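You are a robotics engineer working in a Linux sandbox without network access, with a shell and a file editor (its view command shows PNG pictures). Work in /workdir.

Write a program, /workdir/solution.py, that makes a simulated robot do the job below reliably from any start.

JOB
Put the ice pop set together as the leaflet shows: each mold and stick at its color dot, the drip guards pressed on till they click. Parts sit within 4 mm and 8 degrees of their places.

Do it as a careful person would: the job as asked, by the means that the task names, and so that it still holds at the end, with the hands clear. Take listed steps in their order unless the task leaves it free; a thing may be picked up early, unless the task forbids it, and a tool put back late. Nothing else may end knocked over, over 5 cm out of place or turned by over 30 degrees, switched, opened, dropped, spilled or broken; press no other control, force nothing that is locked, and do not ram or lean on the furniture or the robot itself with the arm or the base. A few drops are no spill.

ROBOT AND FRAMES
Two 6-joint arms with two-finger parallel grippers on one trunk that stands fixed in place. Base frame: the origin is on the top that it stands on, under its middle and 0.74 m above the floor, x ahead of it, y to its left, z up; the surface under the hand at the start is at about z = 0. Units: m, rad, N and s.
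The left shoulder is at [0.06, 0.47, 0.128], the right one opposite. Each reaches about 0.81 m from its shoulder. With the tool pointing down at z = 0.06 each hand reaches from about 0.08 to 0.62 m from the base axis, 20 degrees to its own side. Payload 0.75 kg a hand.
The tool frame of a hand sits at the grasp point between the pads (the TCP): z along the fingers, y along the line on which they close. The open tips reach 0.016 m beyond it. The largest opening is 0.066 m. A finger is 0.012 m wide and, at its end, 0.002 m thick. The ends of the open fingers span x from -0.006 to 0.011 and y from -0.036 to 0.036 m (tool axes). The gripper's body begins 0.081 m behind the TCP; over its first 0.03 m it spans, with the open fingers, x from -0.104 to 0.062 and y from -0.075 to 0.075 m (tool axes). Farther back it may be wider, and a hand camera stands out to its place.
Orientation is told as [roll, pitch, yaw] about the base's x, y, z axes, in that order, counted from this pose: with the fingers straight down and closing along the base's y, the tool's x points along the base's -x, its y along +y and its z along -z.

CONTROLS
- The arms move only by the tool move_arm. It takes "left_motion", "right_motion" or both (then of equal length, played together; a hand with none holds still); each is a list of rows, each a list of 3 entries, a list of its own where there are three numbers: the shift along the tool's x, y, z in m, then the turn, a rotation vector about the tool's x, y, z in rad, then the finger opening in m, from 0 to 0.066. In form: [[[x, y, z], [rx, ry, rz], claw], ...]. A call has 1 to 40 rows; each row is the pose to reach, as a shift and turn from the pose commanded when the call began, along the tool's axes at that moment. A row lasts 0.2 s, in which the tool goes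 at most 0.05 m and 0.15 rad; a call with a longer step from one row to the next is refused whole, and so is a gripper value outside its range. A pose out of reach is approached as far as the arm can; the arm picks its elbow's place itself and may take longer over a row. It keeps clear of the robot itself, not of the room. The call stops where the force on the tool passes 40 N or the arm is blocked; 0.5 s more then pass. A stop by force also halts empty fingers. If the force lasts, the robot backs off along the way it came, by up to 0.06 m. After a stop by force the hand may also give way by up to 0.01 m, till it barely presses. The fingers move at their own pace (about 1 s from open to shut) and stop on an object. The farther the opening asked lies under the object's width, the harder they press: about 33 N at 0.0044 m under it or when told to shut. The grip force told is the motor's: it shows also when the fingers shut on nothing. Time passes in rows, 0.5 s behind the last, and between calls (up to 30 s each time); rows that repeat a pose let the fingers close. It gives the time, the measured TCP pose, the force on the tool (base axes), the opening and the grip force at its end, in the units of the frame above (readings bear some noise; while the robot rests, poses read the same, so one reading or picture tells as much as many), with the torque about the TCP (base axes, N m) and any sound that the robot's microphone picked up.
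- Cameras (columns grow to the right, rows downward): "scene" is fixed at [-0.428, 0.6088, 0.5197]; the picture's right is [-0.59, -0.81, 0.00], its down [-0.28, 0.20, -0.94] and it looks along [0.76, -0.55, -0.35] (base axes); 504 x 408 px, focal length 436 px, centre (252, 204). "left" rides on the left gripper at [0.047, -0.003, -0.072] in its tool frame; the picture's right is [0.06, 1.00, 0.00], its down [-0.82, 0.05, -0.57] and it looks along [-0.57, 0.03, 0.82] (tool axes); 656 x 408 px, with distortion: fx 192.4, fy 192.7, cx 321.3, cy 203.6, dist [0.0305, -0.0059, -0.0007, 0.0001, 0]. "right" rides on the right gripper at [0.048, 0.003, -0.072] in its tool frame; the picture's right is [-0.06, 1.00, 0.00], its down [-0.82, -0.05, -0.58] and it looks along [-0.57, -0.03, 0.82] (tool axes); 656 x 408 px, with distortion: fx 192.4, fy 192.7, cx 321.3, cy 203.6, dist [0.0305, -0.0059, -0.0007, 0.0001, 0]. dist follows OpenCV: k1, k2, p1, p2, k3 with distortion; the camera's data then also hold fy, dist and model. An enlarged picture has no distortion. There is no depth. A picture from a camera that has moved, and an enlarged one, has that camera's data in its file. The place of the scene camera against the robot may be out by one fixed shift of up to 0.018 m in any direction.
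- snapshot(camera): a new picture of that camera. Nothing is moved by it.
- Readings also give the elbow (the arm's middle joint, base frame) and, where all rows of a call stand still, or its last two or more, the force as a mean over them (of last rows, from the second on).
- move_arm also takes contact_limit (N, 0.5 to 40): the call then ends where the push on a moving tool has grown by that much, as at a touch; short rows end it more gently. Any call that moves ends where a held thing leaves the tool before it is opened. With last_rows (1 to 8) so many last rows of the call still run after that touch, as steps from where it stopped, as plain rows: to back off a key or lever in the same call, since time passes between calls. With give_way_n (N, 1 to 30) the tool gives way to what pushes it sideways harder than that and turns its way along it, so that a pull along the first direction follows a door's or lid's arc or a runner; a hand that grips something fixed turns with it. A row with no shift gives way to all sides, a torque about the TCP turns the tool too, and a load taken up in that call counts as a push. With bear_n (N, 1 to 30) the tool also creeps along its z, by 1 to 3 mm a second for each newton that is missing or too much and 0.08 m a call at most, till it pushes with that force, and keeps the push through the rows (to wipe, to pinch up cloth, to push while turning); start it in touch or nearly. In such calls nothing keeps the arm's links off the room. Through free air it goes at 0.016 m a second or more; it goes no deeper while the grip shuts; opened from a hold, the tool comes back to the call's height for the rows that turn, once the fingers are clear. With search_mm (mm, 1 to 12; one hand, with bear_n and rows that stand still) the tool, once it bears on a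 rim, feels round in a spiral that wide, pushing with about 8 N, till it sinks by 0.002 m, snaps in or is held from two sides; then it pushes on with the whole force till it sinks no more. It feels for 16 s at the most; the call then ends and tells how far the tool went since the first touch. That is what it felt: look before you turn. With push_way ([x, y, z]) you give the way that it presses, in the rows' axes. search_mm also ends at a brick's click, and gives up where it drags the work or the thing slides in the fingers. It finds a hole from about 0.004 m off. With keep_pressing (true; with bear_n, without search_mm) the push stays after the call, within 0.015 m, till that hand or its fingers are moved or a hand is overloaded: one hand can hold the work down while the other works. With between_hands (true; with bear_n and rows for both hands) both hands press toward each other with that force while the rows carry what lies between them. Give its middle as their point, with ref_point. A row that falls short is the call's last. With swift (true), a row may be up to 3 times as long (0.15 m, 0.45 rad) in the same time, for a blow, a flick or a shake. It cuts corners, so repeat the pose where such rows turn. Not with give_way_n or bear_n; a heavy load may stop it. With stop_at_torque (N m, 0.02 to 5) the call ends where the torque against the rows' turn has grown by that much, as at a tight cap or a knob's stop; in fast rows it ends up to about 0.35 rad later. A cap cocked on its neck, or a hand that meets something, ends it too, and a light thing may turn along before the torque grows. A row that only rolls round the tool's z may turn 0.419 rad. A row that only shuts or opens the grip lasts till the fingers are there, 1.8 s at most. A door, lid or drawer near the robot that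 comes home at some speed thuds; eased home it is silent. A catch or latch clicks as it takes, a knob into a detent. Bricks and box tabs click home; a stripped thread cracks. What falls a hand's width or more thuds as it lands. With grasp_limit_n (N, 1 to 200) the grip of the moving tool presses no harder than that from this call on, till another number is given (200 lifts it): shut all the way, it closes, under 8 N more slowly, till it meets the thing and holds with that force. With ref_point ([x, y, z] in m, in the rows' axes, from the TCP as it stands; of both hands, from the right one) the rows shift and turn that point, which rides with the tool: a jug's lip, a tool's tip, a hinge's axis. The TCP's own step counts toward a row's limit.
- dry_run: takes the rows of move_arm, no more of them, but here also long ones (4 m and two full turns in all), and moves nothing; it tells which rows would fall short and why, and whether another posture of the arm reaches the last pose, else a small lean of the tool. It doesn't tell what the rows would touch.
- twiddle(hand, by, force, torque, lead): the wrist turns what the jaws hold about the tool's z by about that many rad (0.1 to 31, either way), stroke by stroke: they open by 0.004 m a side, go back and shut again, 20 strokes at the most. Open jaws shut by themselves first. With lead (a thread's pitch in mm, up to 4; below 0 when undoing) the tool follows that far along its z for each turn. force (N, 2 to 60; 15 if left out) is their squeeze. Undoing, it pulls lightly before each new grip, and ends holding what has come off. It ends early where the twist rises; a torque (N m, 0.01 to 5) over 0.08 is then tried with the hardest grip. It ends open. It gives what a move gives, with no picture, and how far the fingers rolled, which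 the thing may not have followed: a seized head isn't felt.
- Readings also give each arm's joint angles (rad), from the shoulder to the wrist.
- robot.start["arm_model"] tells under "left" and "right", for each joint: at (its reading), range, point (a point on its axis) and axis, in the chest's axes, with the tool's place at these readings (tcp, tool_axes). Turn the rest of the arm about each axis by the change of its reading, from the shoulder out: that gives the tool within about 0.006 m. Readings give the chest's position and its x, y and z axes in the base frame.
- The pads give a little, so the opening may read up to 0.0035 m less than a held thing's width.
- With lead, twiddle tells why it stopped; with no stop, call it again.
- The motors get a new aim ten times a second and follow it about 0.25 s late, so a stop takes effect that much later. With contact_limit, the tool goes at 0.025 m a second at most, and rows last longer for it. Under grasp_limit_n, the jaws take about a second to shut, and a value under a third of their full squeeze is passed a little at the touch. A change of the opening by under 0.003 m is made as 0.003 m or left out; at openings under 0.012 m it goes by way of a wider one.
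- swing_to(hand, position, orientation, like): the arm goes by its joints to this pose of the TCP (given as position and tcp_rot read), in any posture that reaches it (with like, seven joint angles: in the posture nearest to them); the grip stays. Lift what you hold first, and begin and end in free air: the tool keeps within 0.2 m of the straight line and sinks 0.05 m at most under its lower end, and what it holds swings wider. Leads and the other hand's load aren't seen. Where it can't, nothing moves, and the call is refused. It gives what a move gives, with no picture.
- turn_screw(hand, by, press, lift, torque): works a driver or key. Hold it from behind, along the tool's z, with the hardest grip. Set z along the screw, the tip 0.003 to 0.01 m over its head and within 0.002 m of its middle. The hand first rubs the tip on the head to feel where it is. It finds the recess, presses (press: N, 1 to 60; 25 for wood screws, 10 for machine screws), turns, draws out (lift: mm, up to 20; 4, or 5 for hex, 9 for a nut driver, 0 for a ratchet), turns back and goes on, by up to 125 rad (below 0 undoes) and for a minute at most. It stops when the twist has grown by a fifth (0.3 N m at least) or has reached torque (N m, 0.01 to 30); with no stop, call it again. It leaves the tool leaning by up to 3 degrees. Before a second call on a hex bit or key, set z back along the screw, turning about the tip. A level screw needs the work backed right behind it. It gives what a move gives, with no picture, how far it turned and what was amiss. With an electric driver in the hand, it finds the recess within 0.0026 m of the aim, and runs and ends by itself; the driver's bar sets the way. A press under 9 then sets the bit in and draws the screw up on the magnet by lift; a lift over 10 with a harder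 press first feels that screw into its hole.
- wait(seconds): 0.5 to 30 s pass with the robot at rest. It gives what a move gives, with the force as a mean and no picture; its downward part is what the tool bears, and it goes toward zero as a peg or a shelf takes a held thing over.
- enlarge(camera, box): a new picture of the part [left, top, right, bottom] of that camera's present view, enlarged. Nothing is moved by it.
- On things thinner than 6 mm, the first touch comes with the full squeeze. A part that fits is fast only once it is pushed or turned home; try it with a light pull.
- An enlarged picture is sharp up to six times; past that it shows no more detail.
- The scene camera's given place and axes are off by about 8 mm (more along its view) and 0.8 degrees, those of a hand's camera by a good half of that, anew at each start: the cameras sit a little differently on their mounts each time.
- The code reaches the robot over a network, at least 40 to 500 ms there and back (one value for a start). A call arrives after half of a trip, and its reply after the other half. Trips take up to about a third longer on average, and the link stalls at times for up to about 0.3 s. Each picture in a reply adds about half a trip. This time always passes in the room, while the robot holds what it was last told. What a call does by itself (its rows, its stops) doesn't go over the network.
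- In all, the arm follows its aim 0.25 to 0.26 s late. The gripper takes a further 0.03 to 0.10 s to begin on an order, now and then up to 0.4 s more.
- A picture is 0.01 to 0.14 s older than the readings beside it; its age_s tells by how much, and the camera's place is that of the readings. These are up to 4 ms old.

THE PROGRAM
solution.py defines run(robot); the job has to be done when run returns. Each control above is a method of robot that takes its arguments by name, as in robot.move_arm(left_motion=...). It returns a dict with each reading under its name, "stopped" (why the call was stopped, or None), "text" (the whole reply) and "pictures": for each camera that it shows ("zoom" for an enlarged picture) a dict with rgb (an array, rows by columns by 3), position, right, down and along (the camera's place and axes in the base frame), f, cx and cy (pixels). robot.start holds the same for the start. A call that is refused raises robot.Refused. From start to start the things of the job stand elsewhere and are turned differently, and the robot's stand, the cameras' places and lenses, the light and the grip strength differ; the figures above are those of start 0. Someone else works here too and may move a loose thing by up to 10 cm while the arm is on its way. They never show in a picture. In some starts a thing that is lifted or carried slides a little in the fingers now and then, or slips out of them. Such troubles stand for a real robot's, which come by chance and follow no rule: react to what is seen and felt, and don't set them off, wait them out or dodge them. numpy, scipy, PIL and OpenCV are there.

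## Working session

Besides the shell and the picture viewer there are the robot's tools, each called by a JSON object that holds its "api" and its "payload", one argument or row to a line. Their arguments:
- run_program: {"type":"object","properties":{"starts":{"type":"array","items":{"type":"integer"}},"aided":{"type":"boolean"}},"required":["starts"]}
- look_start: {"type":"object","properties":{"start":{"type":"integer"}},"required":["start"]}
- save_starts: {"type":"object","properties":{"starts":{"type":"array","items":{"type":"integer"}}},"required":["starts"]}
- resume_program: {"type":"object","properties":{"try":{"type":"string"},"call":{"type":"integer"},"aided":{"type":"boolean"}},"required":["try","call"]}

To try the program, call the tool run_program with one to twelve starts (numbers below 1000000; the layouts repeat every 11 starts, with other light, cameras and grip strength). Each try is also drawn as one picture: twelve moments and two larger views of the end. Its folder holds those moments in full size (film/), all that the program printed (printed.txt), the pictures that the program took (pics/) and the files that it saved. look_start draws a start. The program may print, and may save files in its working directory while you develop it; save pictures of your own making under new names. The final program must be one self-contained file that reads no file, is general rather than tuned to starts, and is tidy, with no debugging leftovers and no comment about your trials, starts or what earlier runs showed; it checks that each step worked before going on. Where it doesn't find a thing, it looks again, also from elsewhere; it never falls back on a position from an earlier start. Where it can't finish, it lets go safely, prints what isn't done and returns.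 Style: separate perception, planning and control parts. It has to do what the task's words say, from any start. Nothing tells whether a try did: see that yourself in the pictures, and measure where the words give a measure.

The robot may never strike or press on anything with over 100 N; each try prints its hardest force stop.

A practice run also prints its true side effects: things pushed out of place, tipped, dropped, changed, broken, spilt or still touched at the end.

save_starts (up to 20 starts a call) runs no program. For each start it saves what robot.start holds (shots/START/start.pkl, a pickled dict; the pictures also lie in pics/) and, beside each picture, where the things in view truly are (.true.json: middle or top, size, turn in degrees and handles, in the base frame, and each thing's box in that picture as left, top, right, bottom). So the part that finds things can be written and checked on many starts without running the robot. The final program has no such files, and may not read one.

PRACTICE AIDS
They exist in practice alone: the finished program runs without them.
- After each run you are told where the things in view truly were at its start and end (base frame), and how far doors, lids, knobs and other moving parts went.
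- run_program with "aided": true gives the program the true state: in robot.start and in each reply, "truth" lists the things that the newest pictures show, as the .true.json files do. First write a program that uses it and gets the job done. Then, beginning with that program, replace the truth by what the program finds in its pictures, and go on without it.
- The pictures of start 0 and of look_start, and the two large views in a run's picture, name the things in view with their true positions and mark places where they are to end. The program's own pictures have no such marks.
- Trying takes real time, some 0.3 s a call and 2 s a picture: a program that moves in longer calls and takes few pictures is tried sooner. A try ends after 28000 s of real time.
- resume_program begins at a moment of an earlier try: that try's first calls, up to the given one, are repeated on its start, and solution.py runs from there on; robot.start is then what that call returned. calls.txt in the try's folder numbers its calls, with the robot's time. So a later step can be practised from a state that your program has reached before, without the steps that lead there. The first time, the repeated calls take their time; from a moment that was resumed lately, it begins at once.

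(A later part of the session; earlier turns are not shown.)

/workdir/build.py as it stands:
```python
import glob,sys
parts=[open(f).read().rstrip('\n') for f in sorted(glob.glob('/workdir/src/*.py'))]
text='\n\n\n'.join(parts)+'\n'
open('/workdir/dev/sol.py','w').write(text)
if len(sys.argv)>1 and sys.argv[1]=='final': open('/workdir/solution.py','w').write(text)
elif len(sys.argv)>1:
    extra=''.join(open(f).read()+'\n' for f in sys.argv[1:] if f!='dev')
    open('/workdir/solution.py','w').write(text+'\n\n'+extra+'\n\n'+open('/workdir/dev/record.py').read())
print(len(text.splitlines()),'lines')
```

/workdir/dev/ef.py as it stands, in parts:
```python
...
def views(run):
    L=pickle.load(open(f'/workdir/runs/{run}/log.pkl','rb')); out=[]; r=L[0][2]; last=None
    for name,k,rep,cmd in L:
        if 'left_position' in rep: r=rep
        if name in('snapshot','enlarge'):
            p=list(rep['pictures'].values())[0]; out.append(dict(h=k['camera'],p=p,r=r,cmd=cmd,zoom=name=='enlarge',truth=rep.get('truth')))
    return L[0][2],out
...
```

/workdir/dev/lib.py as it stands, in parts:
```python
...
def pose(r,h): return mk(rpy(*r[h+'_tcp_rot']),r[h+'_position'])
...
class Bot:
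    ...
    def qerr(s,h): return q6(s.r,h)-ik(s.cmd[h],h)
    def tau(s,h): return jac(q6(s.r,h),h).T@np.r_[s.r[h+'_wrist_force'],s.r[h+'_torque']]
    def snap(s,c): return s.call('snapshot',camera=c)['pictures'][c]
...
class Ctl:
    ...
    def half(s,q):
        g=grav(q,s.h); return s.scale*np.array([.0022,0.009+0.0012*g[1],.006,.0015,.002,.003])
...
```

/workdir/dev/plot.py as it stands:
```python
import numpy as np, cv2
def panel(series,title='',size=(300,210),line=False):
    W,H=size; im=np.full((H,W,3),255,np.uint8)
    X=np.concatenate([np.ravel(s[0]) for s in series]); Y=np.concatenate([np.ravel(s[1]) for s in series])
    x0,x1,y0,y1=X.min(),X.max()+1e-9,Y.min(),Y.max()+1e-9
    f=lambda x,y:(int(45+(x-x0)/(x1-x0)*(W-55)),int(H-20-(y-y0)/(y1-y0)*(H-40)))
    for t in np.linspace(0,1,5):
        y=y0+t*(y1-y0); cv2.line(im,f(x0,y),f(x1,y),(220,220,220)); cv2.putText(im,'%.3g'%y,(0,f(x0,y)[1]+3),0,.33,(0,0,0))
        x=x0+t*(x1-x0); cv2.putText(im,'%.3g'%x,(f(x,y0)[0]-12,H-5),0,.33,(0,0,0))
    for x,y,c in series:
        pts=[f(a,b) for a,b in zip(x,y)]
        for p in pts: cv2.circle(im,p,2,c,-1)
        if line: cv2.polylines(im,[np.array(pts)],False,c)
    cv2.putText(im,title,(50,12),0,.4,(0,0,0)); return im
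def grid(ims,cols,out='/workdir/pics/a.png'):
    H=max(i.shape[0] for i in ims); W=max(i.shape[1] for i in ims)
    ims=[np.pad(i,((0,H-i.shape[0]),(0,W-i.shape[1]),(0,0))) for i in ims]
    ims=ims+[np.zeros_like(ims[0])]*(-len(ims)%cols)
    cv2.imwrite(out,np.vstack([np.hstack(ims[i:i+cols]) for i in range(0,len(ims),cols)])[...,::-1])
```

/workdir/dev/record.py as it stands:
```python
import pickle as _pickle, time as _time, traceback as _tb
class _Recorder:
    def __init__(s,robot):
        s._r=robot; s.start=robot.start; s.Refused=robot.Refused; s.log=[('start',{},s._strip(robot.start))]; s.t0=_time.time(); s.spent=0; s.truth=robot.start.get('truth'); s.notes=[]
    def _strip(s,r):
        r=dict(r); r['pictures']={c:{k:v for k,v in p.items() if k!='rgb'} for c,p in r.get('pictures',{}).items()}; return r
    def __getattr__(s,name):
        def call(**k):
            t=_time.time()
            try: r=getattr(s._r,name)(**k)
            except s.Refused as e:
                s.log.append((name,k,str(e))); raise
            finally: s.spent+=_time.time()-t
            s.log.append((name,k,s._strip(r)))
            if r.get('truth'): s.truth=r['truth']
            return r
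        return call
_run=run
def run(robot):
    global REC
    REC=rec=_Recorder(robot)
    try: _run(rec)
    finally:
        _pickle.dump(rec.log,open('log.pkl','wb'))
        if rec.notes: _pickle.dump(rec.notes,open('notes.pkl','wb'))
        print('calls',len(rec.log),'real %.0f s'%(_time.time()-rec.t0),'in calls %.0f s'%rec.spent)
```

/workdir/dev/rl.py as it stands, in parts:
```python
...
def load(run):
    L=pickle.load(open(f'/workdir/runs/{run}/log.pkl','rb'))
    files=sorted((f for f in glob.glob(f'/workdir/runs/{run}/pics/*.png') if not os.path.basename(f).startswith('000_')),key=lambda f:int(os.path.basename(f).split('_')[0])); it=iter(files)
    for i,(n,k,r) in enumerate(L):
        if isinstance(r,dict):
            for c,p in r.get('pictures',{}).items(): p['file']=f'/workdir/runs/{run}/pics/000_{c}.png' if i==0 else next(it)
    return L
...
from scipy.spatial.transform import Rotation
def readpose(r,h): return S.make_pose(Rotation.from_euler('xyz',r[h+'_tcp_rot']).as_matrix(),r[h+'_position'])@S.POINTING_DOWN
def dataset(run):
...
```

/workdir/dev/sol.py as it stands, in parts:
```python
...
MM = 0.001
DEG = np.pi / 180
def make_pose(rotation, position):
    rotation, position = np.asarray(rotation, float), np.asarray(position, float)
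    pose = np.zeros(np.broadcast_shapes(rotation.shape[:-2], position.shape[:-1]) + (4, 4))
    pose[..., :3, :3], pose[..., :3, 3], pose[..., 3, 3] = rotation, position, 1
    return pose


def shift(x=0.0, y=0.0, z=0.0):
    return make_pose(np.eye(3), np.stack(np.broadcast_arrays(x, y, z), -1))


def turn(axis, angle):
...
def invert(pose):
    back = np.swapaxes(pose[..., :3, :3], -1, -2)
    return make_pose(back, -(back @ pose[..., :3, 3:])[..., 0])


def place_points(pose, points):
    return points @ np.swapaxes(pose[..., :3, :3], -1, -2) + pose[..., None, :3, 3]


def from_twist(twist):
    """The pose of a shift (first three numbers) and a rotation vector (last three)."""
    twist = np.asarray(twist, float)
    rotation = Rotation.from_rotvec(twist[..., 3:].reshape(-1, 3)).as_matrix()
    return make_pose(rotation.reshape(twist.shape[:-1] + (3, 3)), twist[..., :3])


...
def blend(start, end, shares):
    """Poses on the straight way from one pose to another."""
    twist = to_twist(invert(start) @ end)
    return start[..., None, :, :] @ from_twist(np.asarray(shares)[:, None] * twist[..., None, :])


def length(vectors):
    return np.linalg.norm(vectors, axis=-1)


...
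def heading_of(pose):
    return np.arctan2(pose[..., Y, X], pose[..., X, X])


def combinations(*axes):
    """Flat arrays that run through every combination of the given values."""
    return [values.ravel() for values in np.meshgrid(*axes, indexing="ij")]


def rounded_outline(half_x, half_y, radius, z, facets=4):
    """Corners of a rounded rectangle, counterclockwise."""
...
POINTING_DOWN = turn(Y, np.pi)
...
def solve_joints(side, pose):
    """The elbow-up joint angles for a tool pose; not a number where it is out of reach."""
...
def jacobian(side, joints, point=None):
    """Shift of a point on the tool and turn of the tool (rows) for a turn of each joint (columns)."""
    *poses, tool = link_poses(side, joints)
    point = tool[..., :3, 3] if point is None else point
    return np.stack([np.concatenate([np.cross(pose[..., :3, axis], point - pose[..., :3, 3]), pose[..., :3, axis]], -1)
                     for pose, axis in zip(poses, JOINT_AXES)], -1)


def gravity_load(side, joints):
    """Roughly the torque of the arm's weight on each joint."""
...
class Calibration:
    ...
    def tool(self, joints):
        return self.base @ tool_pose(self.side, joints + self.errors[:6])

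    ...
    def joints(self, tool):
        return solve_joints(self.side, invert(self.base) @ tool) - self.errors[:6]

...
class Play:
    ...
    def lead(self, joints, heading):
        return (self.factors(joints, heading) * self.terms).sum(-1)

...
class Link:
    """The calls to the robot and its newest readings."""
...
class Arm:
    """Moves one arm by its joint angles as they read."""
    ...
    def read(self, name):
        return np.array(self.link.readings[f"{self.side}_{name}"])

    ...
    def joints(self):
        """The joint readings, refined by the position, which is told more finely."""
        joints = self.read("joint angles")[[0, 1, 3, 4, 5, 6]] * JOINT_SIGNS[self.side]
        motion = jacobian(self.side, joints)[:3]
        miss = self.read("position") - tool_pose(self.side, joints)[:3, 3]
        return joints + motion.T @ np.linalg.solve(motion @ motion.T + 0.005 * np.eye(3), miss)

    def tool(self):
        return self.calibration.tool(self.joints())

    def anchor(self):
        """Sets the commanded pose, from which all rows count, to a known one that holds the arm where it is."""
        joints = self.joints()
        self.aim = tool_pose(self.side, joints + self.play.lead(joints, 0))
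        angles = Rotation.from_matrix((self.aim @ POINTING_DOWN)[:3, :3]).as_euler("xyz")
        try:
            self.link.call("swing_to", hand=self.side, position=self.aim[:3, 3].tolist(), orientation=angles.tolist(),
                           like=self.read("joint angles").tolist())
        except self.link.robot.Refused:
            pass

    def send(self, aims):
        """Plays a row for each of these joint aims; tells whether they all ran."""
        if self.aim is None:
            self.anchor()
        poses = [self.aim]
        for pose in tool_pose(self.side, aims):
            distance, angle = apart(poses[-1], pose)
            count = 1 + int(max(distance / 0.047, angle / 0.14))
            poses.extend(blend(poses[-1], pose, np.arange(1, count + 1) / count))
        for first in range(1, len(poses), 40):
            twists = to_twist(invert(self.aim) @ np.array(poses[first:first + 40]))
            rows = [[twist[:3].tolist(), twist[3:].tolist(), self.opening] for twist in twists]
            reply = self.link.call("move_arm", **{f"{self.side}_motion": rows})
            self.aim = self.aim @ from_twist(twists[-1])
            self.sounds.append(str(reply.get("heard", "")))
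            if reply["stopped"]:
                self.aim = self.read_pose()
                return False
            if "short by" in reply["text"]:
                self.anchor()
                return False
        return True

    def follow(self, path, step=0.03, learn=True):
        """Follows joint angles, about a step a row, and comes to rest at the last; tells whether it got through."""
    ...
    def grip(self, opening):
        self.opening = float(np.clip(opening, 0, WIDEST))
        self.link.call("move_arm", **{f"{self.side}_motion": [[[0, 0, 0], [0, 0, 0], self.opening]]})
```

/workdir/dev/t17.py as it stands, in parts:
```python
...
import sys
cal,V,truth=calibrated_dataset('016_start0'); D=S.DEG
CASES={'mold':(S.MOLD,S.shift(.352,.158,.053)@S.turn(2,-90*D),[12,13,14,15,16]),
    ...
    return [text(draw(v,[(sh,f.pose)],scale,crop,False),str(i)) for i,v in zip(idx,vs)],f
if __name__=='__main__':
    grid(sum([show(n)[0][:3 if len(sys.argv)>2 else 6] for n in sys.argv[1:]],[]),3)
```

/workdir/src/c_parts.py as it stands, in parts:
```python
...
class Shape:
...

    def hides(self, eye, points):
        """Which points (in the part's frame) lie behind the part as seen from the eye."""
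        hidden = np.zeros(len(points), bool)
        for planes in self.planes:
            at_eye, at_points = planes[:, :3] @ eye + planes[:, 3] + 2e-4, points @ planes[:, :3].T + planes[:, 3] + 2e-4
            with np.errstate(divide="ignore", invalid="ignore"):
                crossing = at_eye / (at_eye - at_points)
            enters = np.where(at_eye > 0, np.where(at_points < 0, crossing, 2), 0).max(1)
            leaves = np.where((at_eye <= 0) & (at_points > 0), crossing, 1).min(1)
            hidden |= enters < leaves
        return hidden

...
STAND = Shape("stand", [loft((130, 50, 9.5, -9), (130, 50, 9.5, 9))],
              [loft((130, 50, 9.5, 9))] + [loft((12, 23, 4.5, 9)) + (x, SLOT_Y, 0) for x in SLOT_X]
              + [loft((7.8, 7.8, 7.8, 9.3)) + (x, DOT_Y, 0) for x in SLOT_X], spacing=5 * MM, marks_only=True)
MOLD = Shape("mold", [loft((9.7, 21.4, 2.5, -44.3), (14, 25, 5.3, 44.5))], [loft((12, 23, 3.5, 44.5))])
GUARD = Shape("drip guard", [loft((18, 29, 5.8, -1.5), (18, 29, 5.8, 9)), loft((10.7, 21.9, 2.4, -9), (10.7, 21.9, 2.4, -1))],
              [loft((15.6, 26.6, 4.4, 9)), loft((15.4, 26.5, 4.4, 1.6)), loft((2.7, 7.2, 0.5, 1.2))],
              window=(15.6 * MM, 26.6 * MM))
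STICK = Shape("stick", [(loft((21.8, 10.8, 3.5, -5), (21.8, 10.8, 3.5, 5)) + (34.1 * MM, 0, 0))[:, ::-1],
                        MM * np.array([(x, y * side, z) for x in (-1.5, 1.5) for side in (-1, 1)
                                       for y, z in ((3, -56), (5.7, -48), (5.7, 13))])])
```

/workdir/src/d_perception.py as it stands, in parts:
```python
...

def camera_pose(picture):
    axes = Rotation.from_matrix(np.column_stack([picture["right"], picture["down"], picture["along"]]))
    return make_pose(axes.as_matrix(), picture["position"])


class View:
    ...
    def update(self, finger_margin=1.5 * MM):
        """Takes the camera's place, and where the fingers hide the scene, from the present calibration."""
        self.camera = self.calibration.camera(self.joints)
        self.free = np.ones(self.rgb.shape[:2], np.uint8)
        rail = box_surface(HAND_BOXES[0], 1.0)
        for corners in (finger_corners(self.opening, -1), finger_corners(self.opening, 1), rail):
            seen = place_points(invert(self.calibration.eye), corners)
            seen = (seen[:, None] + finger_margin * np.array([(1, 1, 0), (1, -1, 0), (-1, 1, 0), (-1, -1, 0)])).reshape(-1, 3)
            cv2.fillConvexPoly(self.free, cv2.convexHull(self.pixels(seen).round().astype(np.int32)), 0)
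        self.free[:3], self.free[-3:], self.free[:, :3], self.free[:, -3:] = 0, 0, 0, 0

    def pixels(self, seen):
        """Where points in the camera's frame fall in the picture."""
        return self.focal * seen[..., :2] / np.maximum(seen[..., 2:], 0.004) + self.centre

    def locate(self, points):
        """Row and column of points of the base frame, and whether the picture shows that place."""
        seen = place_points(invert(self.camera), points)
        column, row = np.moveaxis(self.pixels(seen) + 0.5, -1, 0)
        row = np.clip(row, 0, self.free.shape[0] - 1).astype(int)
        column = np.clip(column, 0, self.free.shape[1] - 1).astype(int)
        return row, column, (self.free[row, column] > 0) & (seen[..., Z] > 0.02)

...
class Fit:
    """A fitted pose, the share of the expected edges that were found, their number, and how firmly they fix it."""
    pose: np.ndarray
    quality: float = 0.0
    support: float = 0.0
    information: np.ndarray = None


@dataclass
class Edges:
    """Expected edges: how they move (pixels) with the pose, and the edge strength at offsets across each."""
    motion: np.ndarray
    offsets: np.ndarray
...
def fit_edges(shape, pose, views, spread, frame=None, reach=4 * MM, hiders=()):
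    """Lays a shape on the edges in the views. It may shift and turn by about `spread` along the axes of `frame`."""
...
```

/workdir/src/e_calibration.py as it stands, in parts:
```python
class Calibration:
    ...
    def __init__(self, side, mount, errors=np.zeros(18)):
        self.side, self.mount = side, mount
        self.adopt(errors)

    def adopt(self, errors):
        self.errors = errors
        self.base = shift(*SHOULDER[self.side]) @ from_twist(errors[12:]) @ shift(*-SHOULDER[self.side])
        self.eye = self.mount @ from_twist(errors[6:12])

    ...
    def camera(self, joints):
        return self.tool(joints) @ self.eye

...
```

View /workdir/pics/a.png

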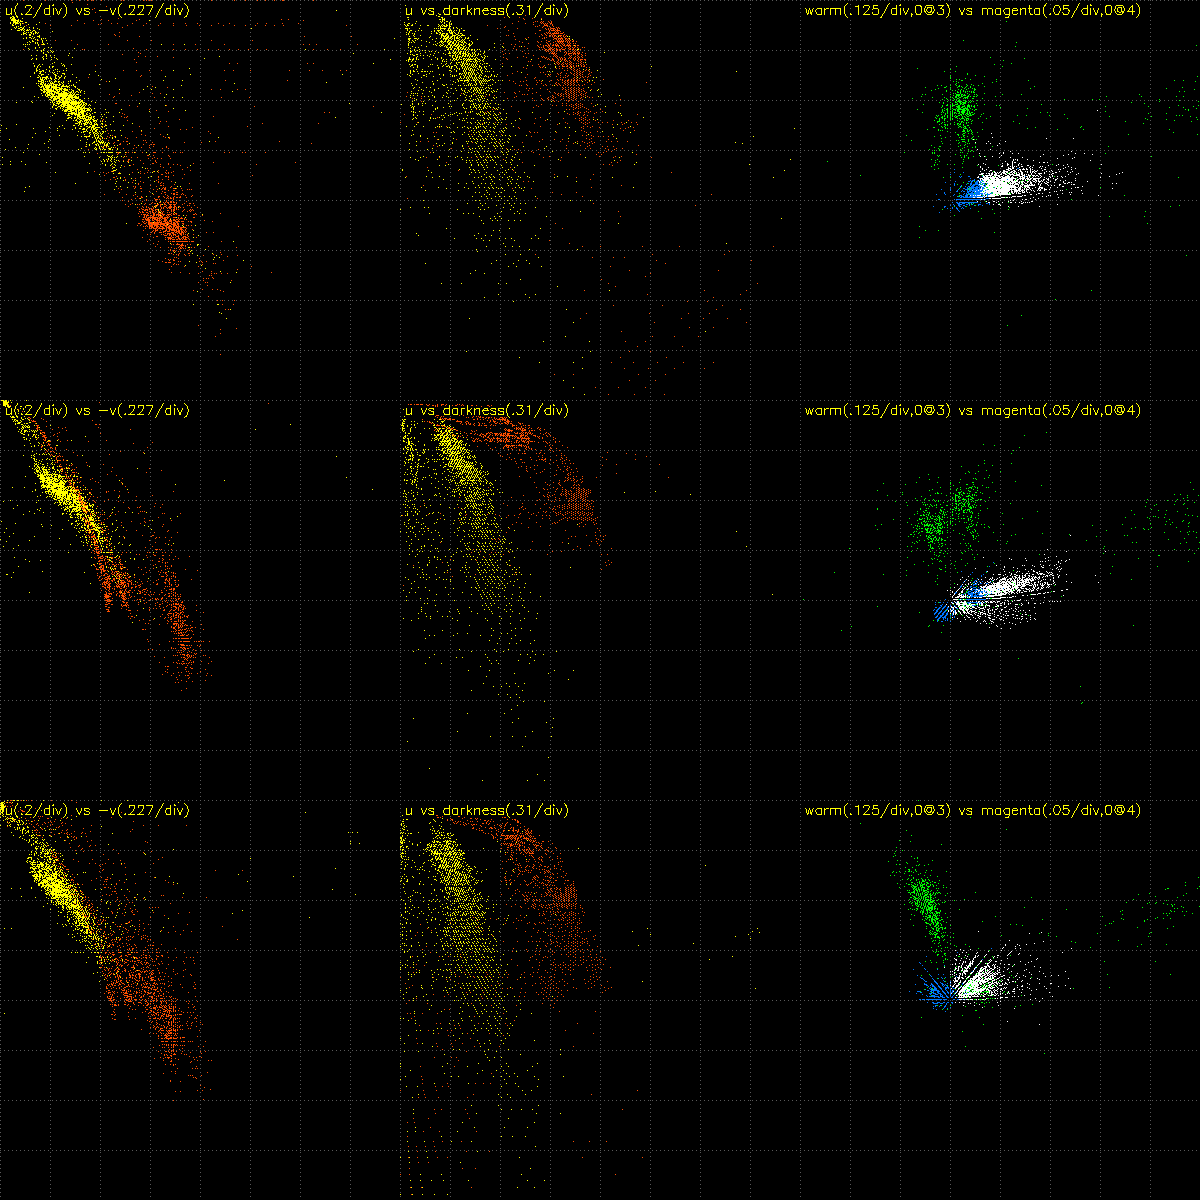

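```bash
cd /workdir && python - <<'E'
s=open('src/c_parts.py').read()
s=s.replace('''    def hides(self, eye, points):''','''    def samples(self, count, margin=1.5 * MM):
        """Points that fill the part, evenly up to its corners."""
        points = np.random.default_rng(0).uniform(-1, 1, (6000, 3)) * self.half
        points = points[np.any([(points @ planes[:, :3].T + planes[:, 3]).max(1) < -margin for planes in self.planes], 0)]
        chosen, gaps = [], length(points)
        for _ in range(count):
            chosen.append(points[np.argmax(gaps)])
            gaps = np.minimum(gaps if len(chosen) > 1 else np.inf, length(points - chosen[-1]))
        return np.array(chosen)

    def resting(self, rotation, lift=0.0):
        """The pose with this rotation in which the part touches a level that high over the table."""
        return shift(z=lift - place_points(rotation, self.corners)[..., Z].min(-1)) @ rotation

    def hides(self, eye, points):''')
s+='''

BOARD_TOP = 0.008
# The ways in which each part can lie: a turn about one of its axes, in degrees.
RESTS = {STAND: [(X, 0)],
         MOLD: [(X, 0), (X, 180)] + [(axis, angle) for axis in (X, Y) for angle in (70, 88, 106)],
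         GUARD: [(X, 0), (X, 180)] + [(axis, angle) for axis in (X, Y) for angle in (25, 55, 90, 155)],
         STICK: [(X, 0), (X, 90), (Y, 70), (Y, 90), (Y, 110)]}


@dataclass(eq=False)
class Part:
    shape: Shape
    colour: int
    pose: np.ndarray
'''
open('src/c_parts.py','w').write(s)

s=open('src/d_perception.py').read()
s=s.replace('''def camera_pose(picture):''','''UNSEEN, DARK, OTHER, TABLE, WOOD, WHITE, RED, ORANGE, GREEN, BLUE = range(10)
COLOUR_NAMES = {RED: "red", ORANGE: "orange", GREEN: "green", BLUE: "blue"}


def tints(rgb):
    """For each pixel the logarithms of red over green and of blue over green, and of the brightest of the three."""
    logs = np.log(cv2.GaussianBlur(rgb, (0, 0), 1).astype(np.float32) + 8)
    return logs[..., ::2] - logs[..., 1:2], logs.max(-1)


@dataclass
class Palette:
    """The tints of the table and of white things in one camera."""
    table: np.ndarray
    white: np.ndarray = (0.0, 0.0)

    def labels(self, rgb):
        tint, light = tints(rgb)
        red, blue = np.moveaxis(tint - np.float32(self.white), -1, 0)
        smooth = cv2.blur(tint, (3, 3))
        # Lamps and shadows shift a tint between warm and cool, but hardly between green and magenta.
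        metric = np.array([[1 / 0.2, 1 / 0.07], [-1 / 0.2, 1 / 0.07]], np.float32)
        from_table, from_white = [length((smooth - np.float32(centre)) @ metric) for centre in (self.table, self.white)]
        reddest_wood = 0.57 - 0.31 * np.exp(np.minimum(light - 5.55, 0) / 0.45)
        rules = {DARK: light < np.log(36), RED: (red > 0.55) & (blue > -0.4 * red),
                 GREEN: (red < -0.28) & (blue < -0.35), BLUE: (red < -0.25) & (blue > 0.18),
                 ORANGE: (red > reddest_wood) & (blue < -0.4 * red),
                 TABLE: (from_table < from_white) & (from_table < 2.2),
                 WOOD: (red - blue > 0.36) & (red > 0.04) & (blue < -0.15), WHITE: from_white < 2.2}
        return np.select(list(rules.values()), list(rules), OTHER).astype(np.uint8)


def commonest_tint(tint):
    steps = np.arange(-1, 1, 0.01)
    counts = cv2.GaussianBlur(np.histogram2d(*tint.T, bins=steps)[0], (0, 0), 2.5)
    return steps[list(np.unravel_index(counts.argmax(), counts.shape))] + 0.005


def camera_pose(picture):''')
s+='''


def labels_at(view, labels, points):
    row, column, shown = view.locate(points)
    return labels[row, column] * shown


def unexplained(view, known):
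    """The view's labels without what the known parts cover."""
    labels = view.labels.copy()
    for part in known:
        for corners in part.shape.pieces:
            seen = place_points(invert(view.camera) @ part.pose, corners)
            if seen[:, Z].min() > 0.01:
                outline = cv2.convexHull(view.pixels(seen).round().astype(np.int32))
                cv2.fillConvexPoly(labels, outline, UNSEEN)
                cv2.polylines(labels, [outline], True, UNSEEN, 3)
    return labels


class Finder:
    """Looks for parts of one shape and colour: first where the colour agrees in all views, then by their edges."""

    def __init__(self, shape, colour, views, known=()):
        self.shape, self.colour, self.views, self.known = shape, colour, views, known
        self.labels = [unexplained(view, known) for view in views]
        self.inside = shape.samples(48)
        self.around = rounded_outline(shape.half[X] + 0.012, shape.half[Y] + 0.012, 0.012, 0, 2)
        self.weights = np.array([0, 0.1, 0.7, 1, 1, 1] + [0.5] * 4, np.float32)
        self.weights[colour] = 1

    def share(self, points):
        """The share of each row of points that has the colour, over all views."""
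        hits, total = 0, 0.3 * points.shape[-2]
        for view, labels in zip(self.views, self.labels):
            found = labels_at(view, labels, points)
            hits, total = hits + (found == self.colour).sum(-1), total + self.weights[found].sum(-1)
        return hits / total

    def agreement(self, poses, count=None):
        halo = 0.7 if self.colour == WHITE else 0.2
        return self.share(place_points(poses, self.inside[:count])) - halo * self.share(place_points(poses, self.around))

    def guesses(self, places):
        """Poses at rest on these places that agree with the colour, the best first."""
        random, poses = np.random.default_rng(0), []
        for (axis, angle), lift in itertools.product(RESTS[self.shape], (0, BOARD_TOP) if self.shape is not STAND else (0,)):
            rest = self.shape.resting(turn(axis, angle * DEG), lift)
            middle = place_points(rest, self.inside).mean(0)
            centres = np.column_stack([places, np.full(len(places), middle[Z])])
            centres = random.permutation(centres[self.share(centres[:, None]) > 0.45])[:1500 if self.shape is STAND else 250]
            yaws = np.arange(0, 360 if angle % 180 or self.shape is STAND else 180, 15) * DEG
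            poses.append((shift(*centres.T)[:, None] @ turn(Z, yaws) @ shift(*-middle) @ rest).reshape(-1, 4, 4))
        poses = np.concatenate(poses)
        scores = self.agreement(poses, 16)
        order = np.argsort(-scores)
        return poses[order[scores[order] > 0.35]]

    def polish(self, pose):
        """Samples its way to the nearby pose that agrees best with the colour."""
        spread = np.array([0.005, 0.005, 0.003, 0.1, 0.1, 0.15]) * (1, 1, *[self.shape is not STAND] * 3, 1) + 1e-6
        random, mean, width, frame = np.random.default_rng(0), np.zeros(6), spread, shift(*pose[:3, 3])
        for _ in range(5):
            twists = random.normal(mean, width, (120, 6))
            poses = frame @ from_twist(twists) @ invert(frame) @ pose
            sunk = np.maximum(-place_points(poses, self.inside)[..., Z].min(1), 0)
            scores = self.agreement(poses) - 0.003 * np.square(twists / spread).sum(1) - 10 * sunk
            best = twists[np.argsort(-scores)[:15]]
            mean, width = best.mean(0), 0.8 * best.std(0) + 0.3 * width
        return frame @ from_twist(mean) @ invert(frame) @ pose

    def fit(self, pose):
        hiders = [(part.shape, part.pose) for part in self.known]
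        fit = fit_edges(self.shape, self.polish(pose), self.views, [0.004] * 3 + [0.1] * 3, reach=5 * MM, hiders=hiders)
        fit.agreement = self.agreement(fit.pose)
        return fit

    def search(self, places, count):
        """The best fit at each of up to `count` likely places, the best first."""
        poses, fits = self.guesses(places), []
        while len(poses) and len(fits) < count:
            distances = length(poses[:, :2, 3] - poses[0, :2, 3])
            here, poses, tried = poses[distances < 0.02], poses[distances > 0.7 * length(self.shape.half[:2]) + 0.012], []
            while len(here) and len(tried) < 5:
                tried.append(self.fit(here[0]))
                alike = np.einsum("ji,nji->ni", here[0, :3, :3], here[:, :3, :3])
                here = here[(alike[:, Z] < 0.93) | ((alike[:, X] if self.shape is STAND else np.abs(alike[:, X])) < 0.8)]
            fits.append(max(tried, key=lambda fit: fit.merit))
        return sorted(fits, key=lambda fit: -fit.merit)
'''
s=s.replace('''    information: np.ndarray = None
''','''    information: np.ndarray = None
    agreement: float = 0.0

    @property
    def merit(self):
        return self.quality + self.agreement
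''')
s=s.replace('''        self.camera = self.calibration.camera(self.joints)
''','''        self.camera = self.calibration.camera(self.joints)
        self.labels = self.calibration.palette.labels(self.rgb)
''')
s=s.replace('''        seen = place_points(invert(self.camera), points)
        column, row = np.moveaxis(self.pixels(seen) + 0.5, -1, 0)
        row = np.clip(row, 0, self.free.shape[0] - 1).astype(int)
        column = np.clip(column, 0, self.free.shape[1] - 1).astype(int)
        return row, column, (self.free[row, column] > 0) & (seen[..., Z] > 0.02)''','''        back = invert(self.camera)
        x, y, z = (back[:3, :3] @ points.reshape(-1, 3).T + back[:3, 3:]).astype(np.float32).reshape(3, *points.shape[:-1])
        scale = np.float32(self.focal) / np.maximum(z, 0.004)
        row = np.clip(y * scale + np.float32(self.centre[Y] + 0.5), 0, self.free.shape[0] - 1).astype(np.int32)
        column = np.clip(x * scale + np.float32(self.centre[X] + 0.5), 0, self.free.shape[1] - 1).astype(np.int32)
        return row, column, (self.free[row, column] > 0) & (z > 0.02)''')
open('src/d_perception.py','w').write(s)
s=open('src/e_calibration.py').read()
s=s.replace("""        self.side, self.mount = side, mount
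""","""        self.side, self.mount, self.palette = side, mount, Palette((-0.085, -0.07))
""")
open('src/e_calibration.py','w').write(s)
E
python build.py; cd dev; cat >> rl.py <<'E'
LC=np.array([(0,0,0),(40,40,40),(255,0,255),(90,160,130),(170,130,60),(255,255,255),(255,0,0),(255,140,0),(0,255,0),(0,80,255)],np.uint8)
def survey_dataset(run):
    cal,V,truth=dataset(run); e,T=pickle.load(open(f'/workdir/dev/cal_{run}.pkl','rb'))
    for h in cal: cal[h].adopt(e[h])
    for v in V: v.update()
    st=[t for t in truth if t['name']=='ice pop stand'][0]
    return cal,V,truth,T,T@S.invert(S.shift(*st['centre'])@S.turn(2,st['yaw']*S.DEG))
E
python - <<'E'
from rl import *
from plot import grid
ims=[]
for run,idx in (('015_start22',[2,12,30]),('015_start23',[1,3,30]),('015_start28',[1,6,31])):
    cal,V,truth,T,off=survey_dataset(run)
    for i in idx: ims+=[cv2.resize(x,None,fx=.55,fy=.55,interpolation=cv2.INTER_AREA) for x in (V[i].rgb,LC[V[i].labels*V[i].free])]
grid(ims,4)
E
```

```text
962 lines
```

View /workdir/pics/a.png

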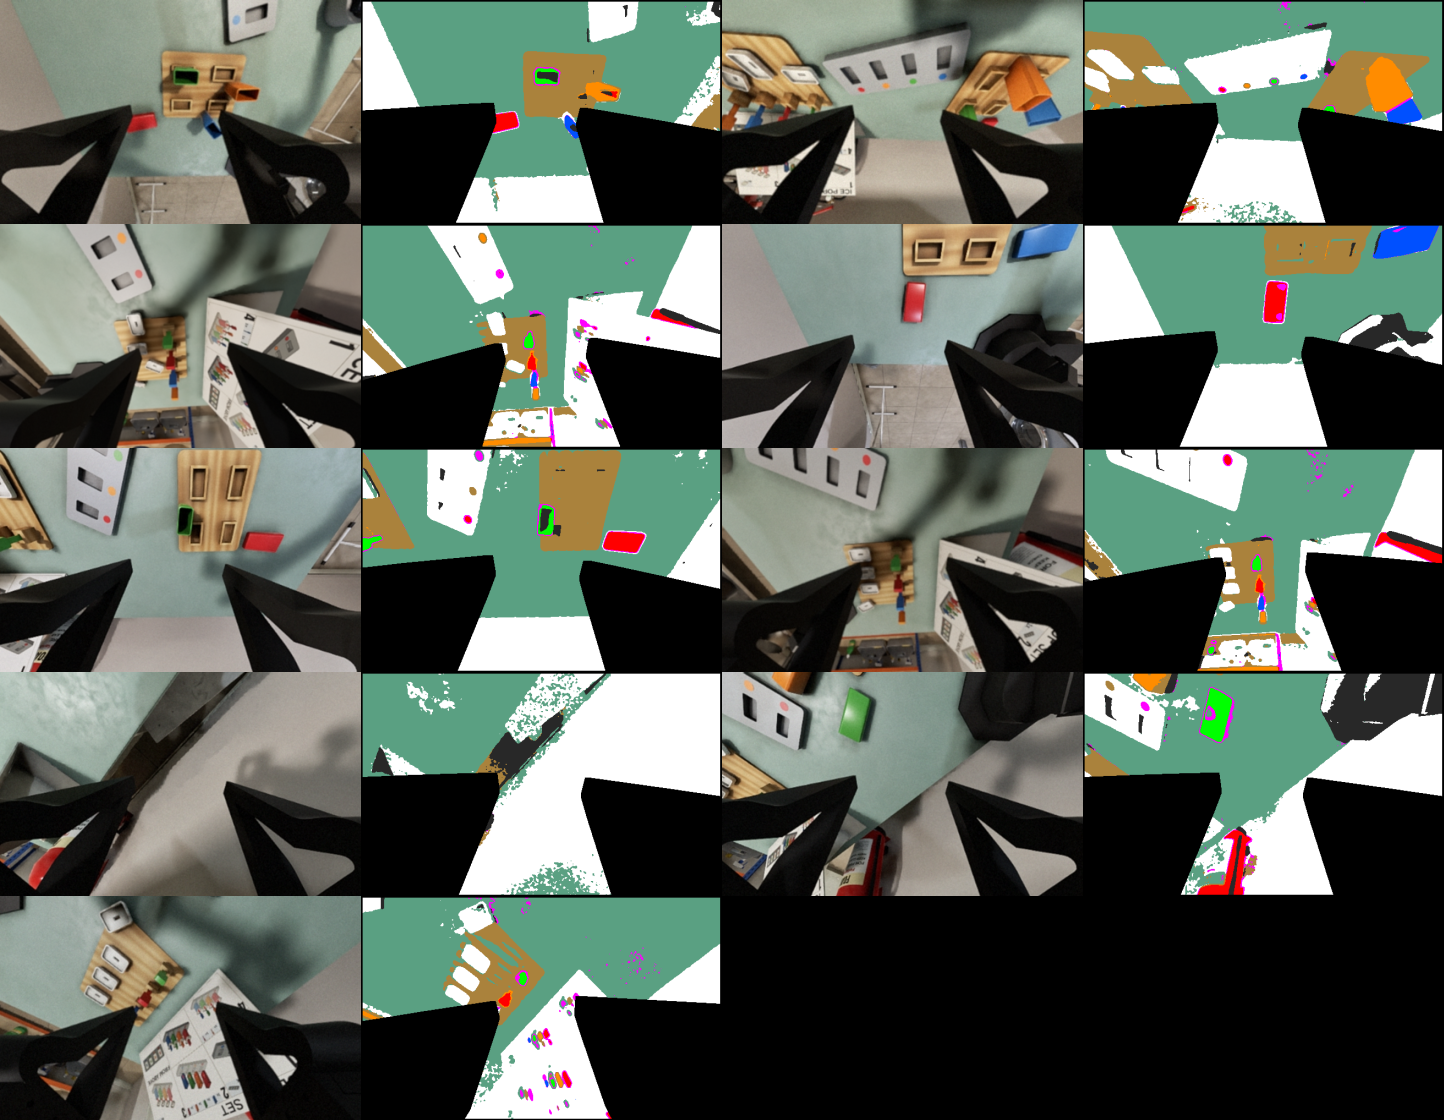

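```bash
cd /workdir && python - <<'E'
s=open('src/d_perception.py').read()
s=s.replace('''RED: (red > 0.55) & (blue > -0.4 * red),
                 GREEN: (red < -0.28) & (blue < -0.35), BLUE: (red < -0.25) & (blue > 0.18),
                 ORANGE: (red > reddest_wood) & (blue < -0.4 * red),
                 TABLE: (from_table < from_white) & (from_table < 2.2),
                 WOOD: (red - blue > 0.36) & (red > 0.04) & (blue < -0.15), WHITE: from_white < 2.2}''','''RED: (red > 0.35) & (blue > 0.1 - 0.5 * red),
                 GREEN: (red < -0.2) & (blue < -0.3), BLUE: (red < -0.25) & (blue > 0.18),
                 ORANGE: (red > reddest_wood) & (blue < -0.4 * red), WOOD: (red > 0.06) & (blue < -0.22) & (red - blue > 0.34),
                 TABLE: (from_table < from_white) & (from_table < 2.6), WHITE: from_white < 2.4}''')
open('src/d_perception.py','w').write(s)
E
python build.py; cd dev; cat > t21.py <<'E'
from rl import *
from plot import grid
import sys,time
def report(name,fits,truth,off,n):
    for k,f in enumerate(fits):
        p=(S.invert(off)@f.pose); ts=[t for t in truth if t['name'].endswith(name)]; t=min(ts,key=lambda t:S.length(p[:3,3]-t['centre'])); d=(p[:3,3]-t['centre'])*1000
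        tilt=np.degrees(np.arccos(p[2,2])); ok=S.length(d)<15
        print('  ',name,'*' if k<n else ' ','OK ' if ok else '-- ','q %.2f a %.2f'%(f.quality,f.agreement),d.round(0) if ok else p[:3,3],'tilt %.0f/%d'%(tilt,t['tilt']),'dyaw %.0f'%((np.degrees(S.heading_of(p))-t['yaw']+90)%180-90) if ok else '')
for run in sys.argv[1:]:
    cal,V,truth,T,off=survey_dataset(run); V=[v for v in V if not v.zoom]; V=[v for h in S.SIDES for v in [v for v in V if v.side==h][:7]]
    places=np.stack(S.combinations(np.arange(-.2,.6,.006),np.arange(-.6,.6,.006)),-1); known=[S.Part(S.STAND,S.WHITE,T)]; print(run,len(V))
    for sh,cols,n in ((S.MOLD,S.COLOUR_NAMES,1),(S.STICK,S.COLOUR_NAMES,1),(S.GUARD,[S.WHITE],4)):
        for c in cols:
            t=time.time(); fits=S.Finder(sh,c,V,known).search(places,n+1+(n>1)*2); print(sh.name,c,'%.1fs'%(time.time()-t)); report(sh.name,fits,truth,off,n)
            known+=[S.Part(sh,c,f.pose) for f in fits[:n]]
E
export OMP_NUM_THREADS=1 OPENBLAS_NUM_THREADS=1; python t21.py 015_start22 015_start23 015_start28
```

```text
961 lines
015_start22 14
mold 6 1.5s
   mold * OK  q 0.68 a 0.88 [-1.  2. -1.] tilt 92/88 dyaw 71
   mold   OK  q 0.60 a 0.83 [11.  5. -2.] tilt 88/88 dyaw -52
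mold 7 1.8s
   mold * OK  q 0.60 a 0.80 [ 1.  0. -2.] tilt 3/0 dyaw 0
   mold   --  q 0.57 a 0.54 [0.223 0.225 0.024] tilt 94/0 
mold 8 1.9s
   mold * OK  q 0.52 a 0.81 [-1. -0. -3.] tilt 5/0 dyaw -4
   mold   OK  q 0.53 a 0.69 [9. 3. 2.] tilt 176/0 dyaw -0
mold 9 1.7s
   mold * OK  q 0.52 a 0.73 [-2.  3. -5.] tilt 4/0 dyaw -14
   mold   --  q 0.52 a 0.61 [0.277 0.295 0.044] tilt 169/0 
stick 6 0.9s
   stick * OK  q 0.53 a 0.83 [ 1.  0. -1.] tilt 4/1 dyaw -10
   stick   --  q 0.46 a 0.56 [ 0.501 -0.367  0.049] tilt 7/1 
stick 7 1.0s
   stick * OK  q 0.53 a 0.81 [  3. -12.  -6.] tilt 9/1 dyaw -69
   stick   OK  q 0.51 a 0.79 [ 2. -4. -6.] tilt 1/1 dyaw -67
stick 8 0.7s
   stick * OK  q 0.55 a 0.82 [0. 2. 2.] tilt 4/1 dyaw -6
stick 9 0.6s
   stick * OK  q 0.50 a 0.79 [ 4. -5. -8.] tilt 4/1 dyaw -61
   stick   OK  q 0.47 a 0.75 [-1.  8. -5.] tilt 19/1 dyaw -63
drip guard 5 5.7s
   drip guard * OK  q 0.61 a 0.93 [ 2. -1.  3.] tilt 174/0 dyaw -2
   drip guard * OK  q 0.48 a 0.94 [ 2. -1.  2.] tilt 14/0 dyaw -0
   drip guard * --  q 0.45 a 0.83 [0.068 0.573 0.028] tilt 89/0 
   drip guard * --  q 0.56 a 0.70 [ 0.03  -0.395  0.022] tilt 153/35 
   drip guard   --  q 0.58 a 0.68 [-0.183 -0.363  0.019] tilt 81/35 
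   drip guard   --  q 0.42 a 0.81 [ 0.469 -0.213  0.018] tilt 133/0 
   drip guard   --  q 0.37 a 0.71 [-0.004  0.551  0.038] tilt 59/0 
015_start23 14
mold 6 1.8s
   mold * OK  q 0.66 a 0.92 [-4.  1. -0.] tilt 94/88 dyaw 49
   mold   --  q 0.55 a 0.79 [0.355 0.333 0.022] tilt 90/88 
mold 7 1.4s
   mold * OK  q 0.66 a 0.71 [-1. -1.  0.] tilt 89/88 dyaw 65
   mold   --  q 0.34 a 0.58 [0.139 0.063 0.036] tilt 66/88 
mold 8 2.1s
   mold * OK  q 0.55 a 0.86 [ 0. -1. -5.] tilt 2/0 dyaw 0
   mold   --  q 0.52 a 0.54 [0.317 0.144 0.04 ] tilt 63/0 
mold 9 1.6s
   mold * OK  q 0.81 a 0.85 [-3. -2.  1.] tilt 89/88 dyaw 6
   mold   --  q 0.39 a 0.69 [0.099 0.213 0.013] tilt 95/88 
stick 6 1.0s
   stick * OK  q 0.62 a 0.83 [ 1. -1. -0.] tilt 4/1 dyaw -9
   stick   --  q 0.37 a 0.60 [ 0.557 -0.429  0.024] tilt 95/1 
stick 7 0.9s
   stick * OK  q 0.54 a 0.81 [3. 3. 3.] tilt 4/1 dyaw -79
   stick   OK  q 0.57 a 0.77 [  7. -12.  -3.] tilt 10/1 dyaw -54
stick 8 0.8s
   stick * OK  q 0.66 a 0.85 [ 1. -0.  0.] tilt 2/1 dyaw -0
   stick   --  q 0.39 a 0.53 [ 0.138 -0.613  0.068] tilt 8/1 
stick 9 0.7s
   stick * OK  q 0.57 a 0.75 [ 3.  0. -5.] tilt 1/1 dyaw -44
   stick   OK  q 0.49 a 0.76 [  6. -10.  -5.] tilt 8/1 dyaw 78
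drip guard 5 6.3s
   drip guard * OK  q 0.64 a 0.91 [ 1. -0.  6.] tilt 173/0 dyaw -5
   drip guard * OK  q 0.63 a 0.89 [ 4. -2. -2.] tilt 6/0 dyaw 1
   drip guard * OK  q 0.54 a 0.93 [1. 1. 9.] tilt 159/0 dyaw 1
   drip guard * OK  q 0.53 a 0.90 [2. 2. 4.] tilt 13/0 dyaw 1
   drip guard   --  q 0.59 a 0.83 [0.131 0.43  0.02 ] tilt 163/0 
   drip guard   --  q 0.58 a 0.79 [ 0.033 -0.399  0.017] tilt 160/0 
   drip guard   --  q 0.48 a 0.74 [-0.14  -0.532  0.034] tilt 46/0 
015_start28 14
mold 6 1.5s
   mold * --  q 0.73 a 0.78 [0.614 0.144 0.048] tilt 4/88 
   mold   --  q 0.71 a 0.71 [0.569 0.145 0.048] tilt 176/88 
mold 7 1.1s
   mold * --  q 0.60 a 0.76 [0.049 0.062 0.042] tilt 18/88 
   mold   --  q 0.57 a 0.53 [0.064 0.046 0.045] tilt 9/88 
mold 8 1.6s
   mold * OK  q 0.81 a 0.87 [-1. -0. -0.] tilt 88/88 dyaw -76
   mold   --  q 0.61 a 0.76 [0.111 0.143 0.011] tilt 87/88 
mold 9 0.8s
   mold * --  q 0.69 a 0.74 [-0.19   0.114  0.026] tilt 110/0 
   mold   --  q 0.69 a 0.74 [-0.16   0.117  0.042] tilt 113/0 
stick 6 1.1s
   stick * --  q 0.62 a 0.84 [0.609 0.133 0.011] tilt 90/1 
   stick   --  q 0.50 a 0.81 [0.527 0.098 0.006] tilt 94/1 
stick 7 0.8s
   stick * --  q 0.70 a 0.72 [0.051 0.059 0.01 ] tilt 87/1 
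   stick   --  q 0.60 a 0.65 [0.091 0.019 0.011] tilt 91/1 
stick 8 1.1s
   stick * OK  q 0.64 a 0.89 [1. 2. 1.] tilt 2/1 dyaw -1
   stick   --  q 0.48 a 0.59 [ 0.553 -0.161  0.032] tilt 63/1 
stick 9 0.6s
   stick * --  q 0.68 a 0.66 [-0.129  0.142  0.022] tilt 110/1 
   stick   --  q 0.58 a 0.63 [ 0.599 -0.561  0.067] tilt 5/1 
drip guard 5 6.2s
   drip guard * OK  q 0.62 a 0.96 [ 1.  2. 10.] tilt 175/0 dyaw -1
   drip guard * OK  q 0.66 a 0.87 [2. 1. 5.] tilt 175/0 dyaw 1
   drip guard * OK  q 0.62 a 0.88 [2. 2. 6.] tilt 175/0 dyaw 3
   drip guard * --  q 0.69 a 0.76 [ 0.097 -0.401  0.011] tilt 6/0 
   drip guard   --  q 0.55 a 0.85 [ 0.135 -0.439  0.011] tilt 171/0 
   drip guard   --  q 0.49 a 0.81 [ 0.135 -0.482  0.015] tilt 158/0 
   drip guard   --  q 0.46 a 0.76 [-0.126 -0.401  0.028] tilt 48/0 
```

```bash
cd /workdir
cd dev && cat > t22.py <<'E'
from rl import *
from plot import *
import sys
from scipy.spatial.transform import Rotation
def replay(run):
    L=pickle.load(open(f'/workdir/runs/{run}/log.pkl','rb')); out=[]; aim={}
    class K: pass
    for n,k,r in L:
        if n=='swing_to': aim[k['hand']]=S.make_pose(Rotation.from_euler('xyz',k['orientation']).as_matrix(),k['position'])@S.POINTING_DOWN
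        if n=='move_arm':
            for h in S.SIDES:
                if h+'_motion' in k:
                    rows=k[h+'_motion']; P=aim[h]@S.from_twist(np.array([x[0]+x[1] for x in rows])); aim[h]=P[-1]
                    a=S.Arm.__new__(S.Arm); a.side=h; a.link=K(); a.link.readings=r
                    out.append(dict(h=h,cmd=S.solve_joints(h,P),q=a.joints(),F=np.r_[r[h+'_wrist_force'],r[h+'_torque']],r=r))
    return out
if __name__=='__main__':
    N=pickle.load(open('/workdir/runs/016_start0/notes.pkl','rb'))[:-1]; A=[]
    for a,b in zip(N,N[1:]):
        if a[1]==b[1] and np.allclose(a[2],b[2]): A.append((a[2]-a[3],b[3]-a[3]))
    A=np.array(A)*1000; ims=[panel([(A[:,0,j],A[:,1,j],(255,0,0))],'j%d wanted vs moved'%j) for j in range(6)]
    O=replay('016_start0')+replay('015_start22')+replay('015_start23')
    d=np.array([o['cmd'][-1]-o['q'] for o in O]); tau=np.array([S.jacobian(o['h'],o['q']).T@o['F'] for o in O]); g=np.array([S.gravity_load(o['h'],o['q']) for o in O])
    for j in range(6):
        X=np.c_[d[:,j],g[:,j],np.ones(len(d))]; c=np.linalg.lstsq(X,tau[:,j],rcond=None)[0]; print(j,c,(tau[:,j]-X@c).std(),tau[:,j].std()); ims.append(panel([(d[:,j]*1000,tau[:,j],(0,0,255))],'j%d lead vs torque'%j))
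    grid(ims,6)
E
python t22.py
```

```text
0 [-16.99    0.     -0.044] 0.45806015226999125 0.45921039316956386
1 [28.102  0.136  0.188] 0.5606981600744609 0.5752287201443496
2 [-146.43    -0.541    0.761] 1.2536391876657085 1.356992106865269
3 [-7.93   0.145  0.022] 0.21179970470649923 0.221654061391414
4 [-58.719  -0.946  -0.325] 0.7789594028059119 0.801178086329109
5 [-1.463 -0.132  0.003] 0.03250393378467125 0.03281059873536712
```

View /workdir/pics/a.png

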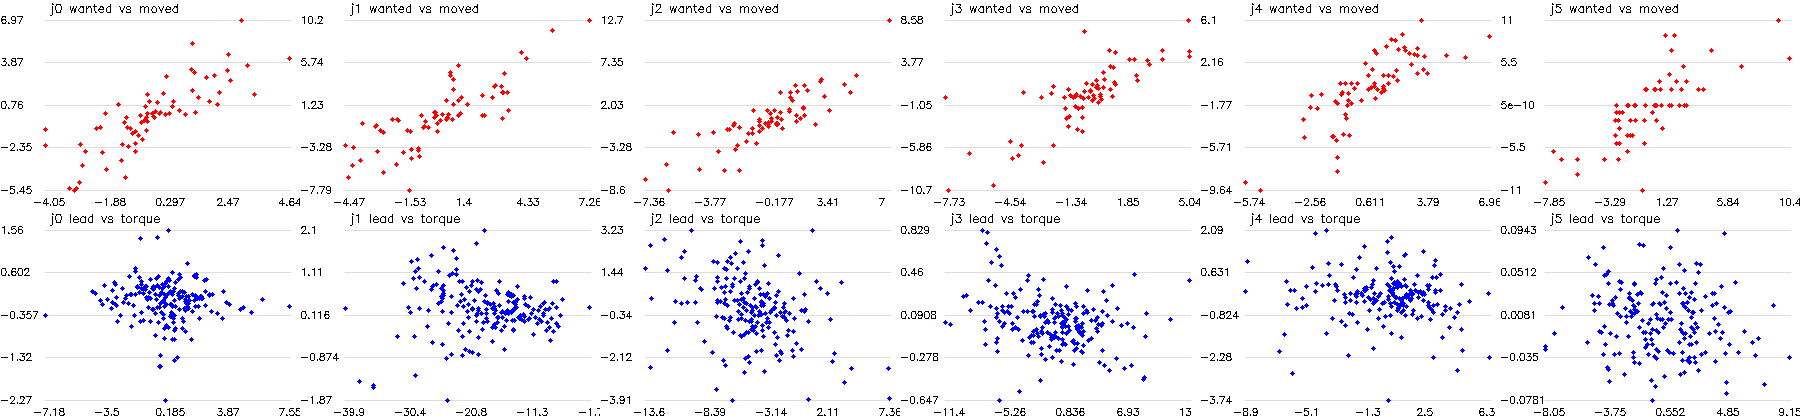

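```bash
cd /workdir && cat > dev/x_fine.py <<'E'
def run(robot):
    link=Link(robot); a=Arm(link,'left'); a.anchor(); N=robot.notes
    def raw(tag,cmd,rows=1):
        ok=a.send(np.array([cmd]*rows)); r=link.readings
        N.append((tag,cmd.copy(),a.joints(),np.r_[r['left_wrist_force'],r['left_torque']],np.array(r['left_joint angles']),np.array(r['left_position']),r['clock'])); return ok
    q=solve_joints('left',shift(0.3,0.05,0.2)@turn(Z,0.5)@POINTING_DOWN); a.follow([solve_joints('left',shift(0.33,0.3,0.28)@POINTING_DOWN),q])
    up=q+a.play.lead(q,np.ones(6)); down=q+a.play.lead(q,-np.ones(6))
    for k in range(22): raw('up',up+(k-4)*0.0005)
    for k in range(3): raw('hold',up+17*0.0005,3)
    for k in range(22): raw('down',down+(17+4-k)*0.0005)
    for k in range(3): raw('hold',down,3)
    for k in range(6): raw('up3',up+k*0.003)
    for k in range(6): raw('down3',down+(5-k)*0.003)
    a.grip(0.012)
    for x,y in ((0.42,0.02),(0.30,0.42)):
        a.follow([solve_joints('left',shift(x,y,0.22)@POINTING_DOWN)]); T=shift(x,y,0.035)@POINTING_DOWN
        a.follow(a.calibration.joints(blend(a.tool(),T,np.linspace(0,1,8))))
        for k in range(36):
            q=solve_joints('left',shift(z=-0.0015*k)@T); h=np.sign(np.linalg.solve(jacobian('left',q),[0,0,-1,0,0,0]).round(3))
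            if not raw('press%.2f'%x,q+a.play.lead(q,h),2) or N[-1][3][2]>26: break
        a.follow(a.calibration.joints(blend(a.tool(),shift(x,y,0.22)@POINTING_DOWN,np.linspace(0,1,8))),learn=False)
E
python build.py dev dev/x_fine.py
```

```text
961 lines
```

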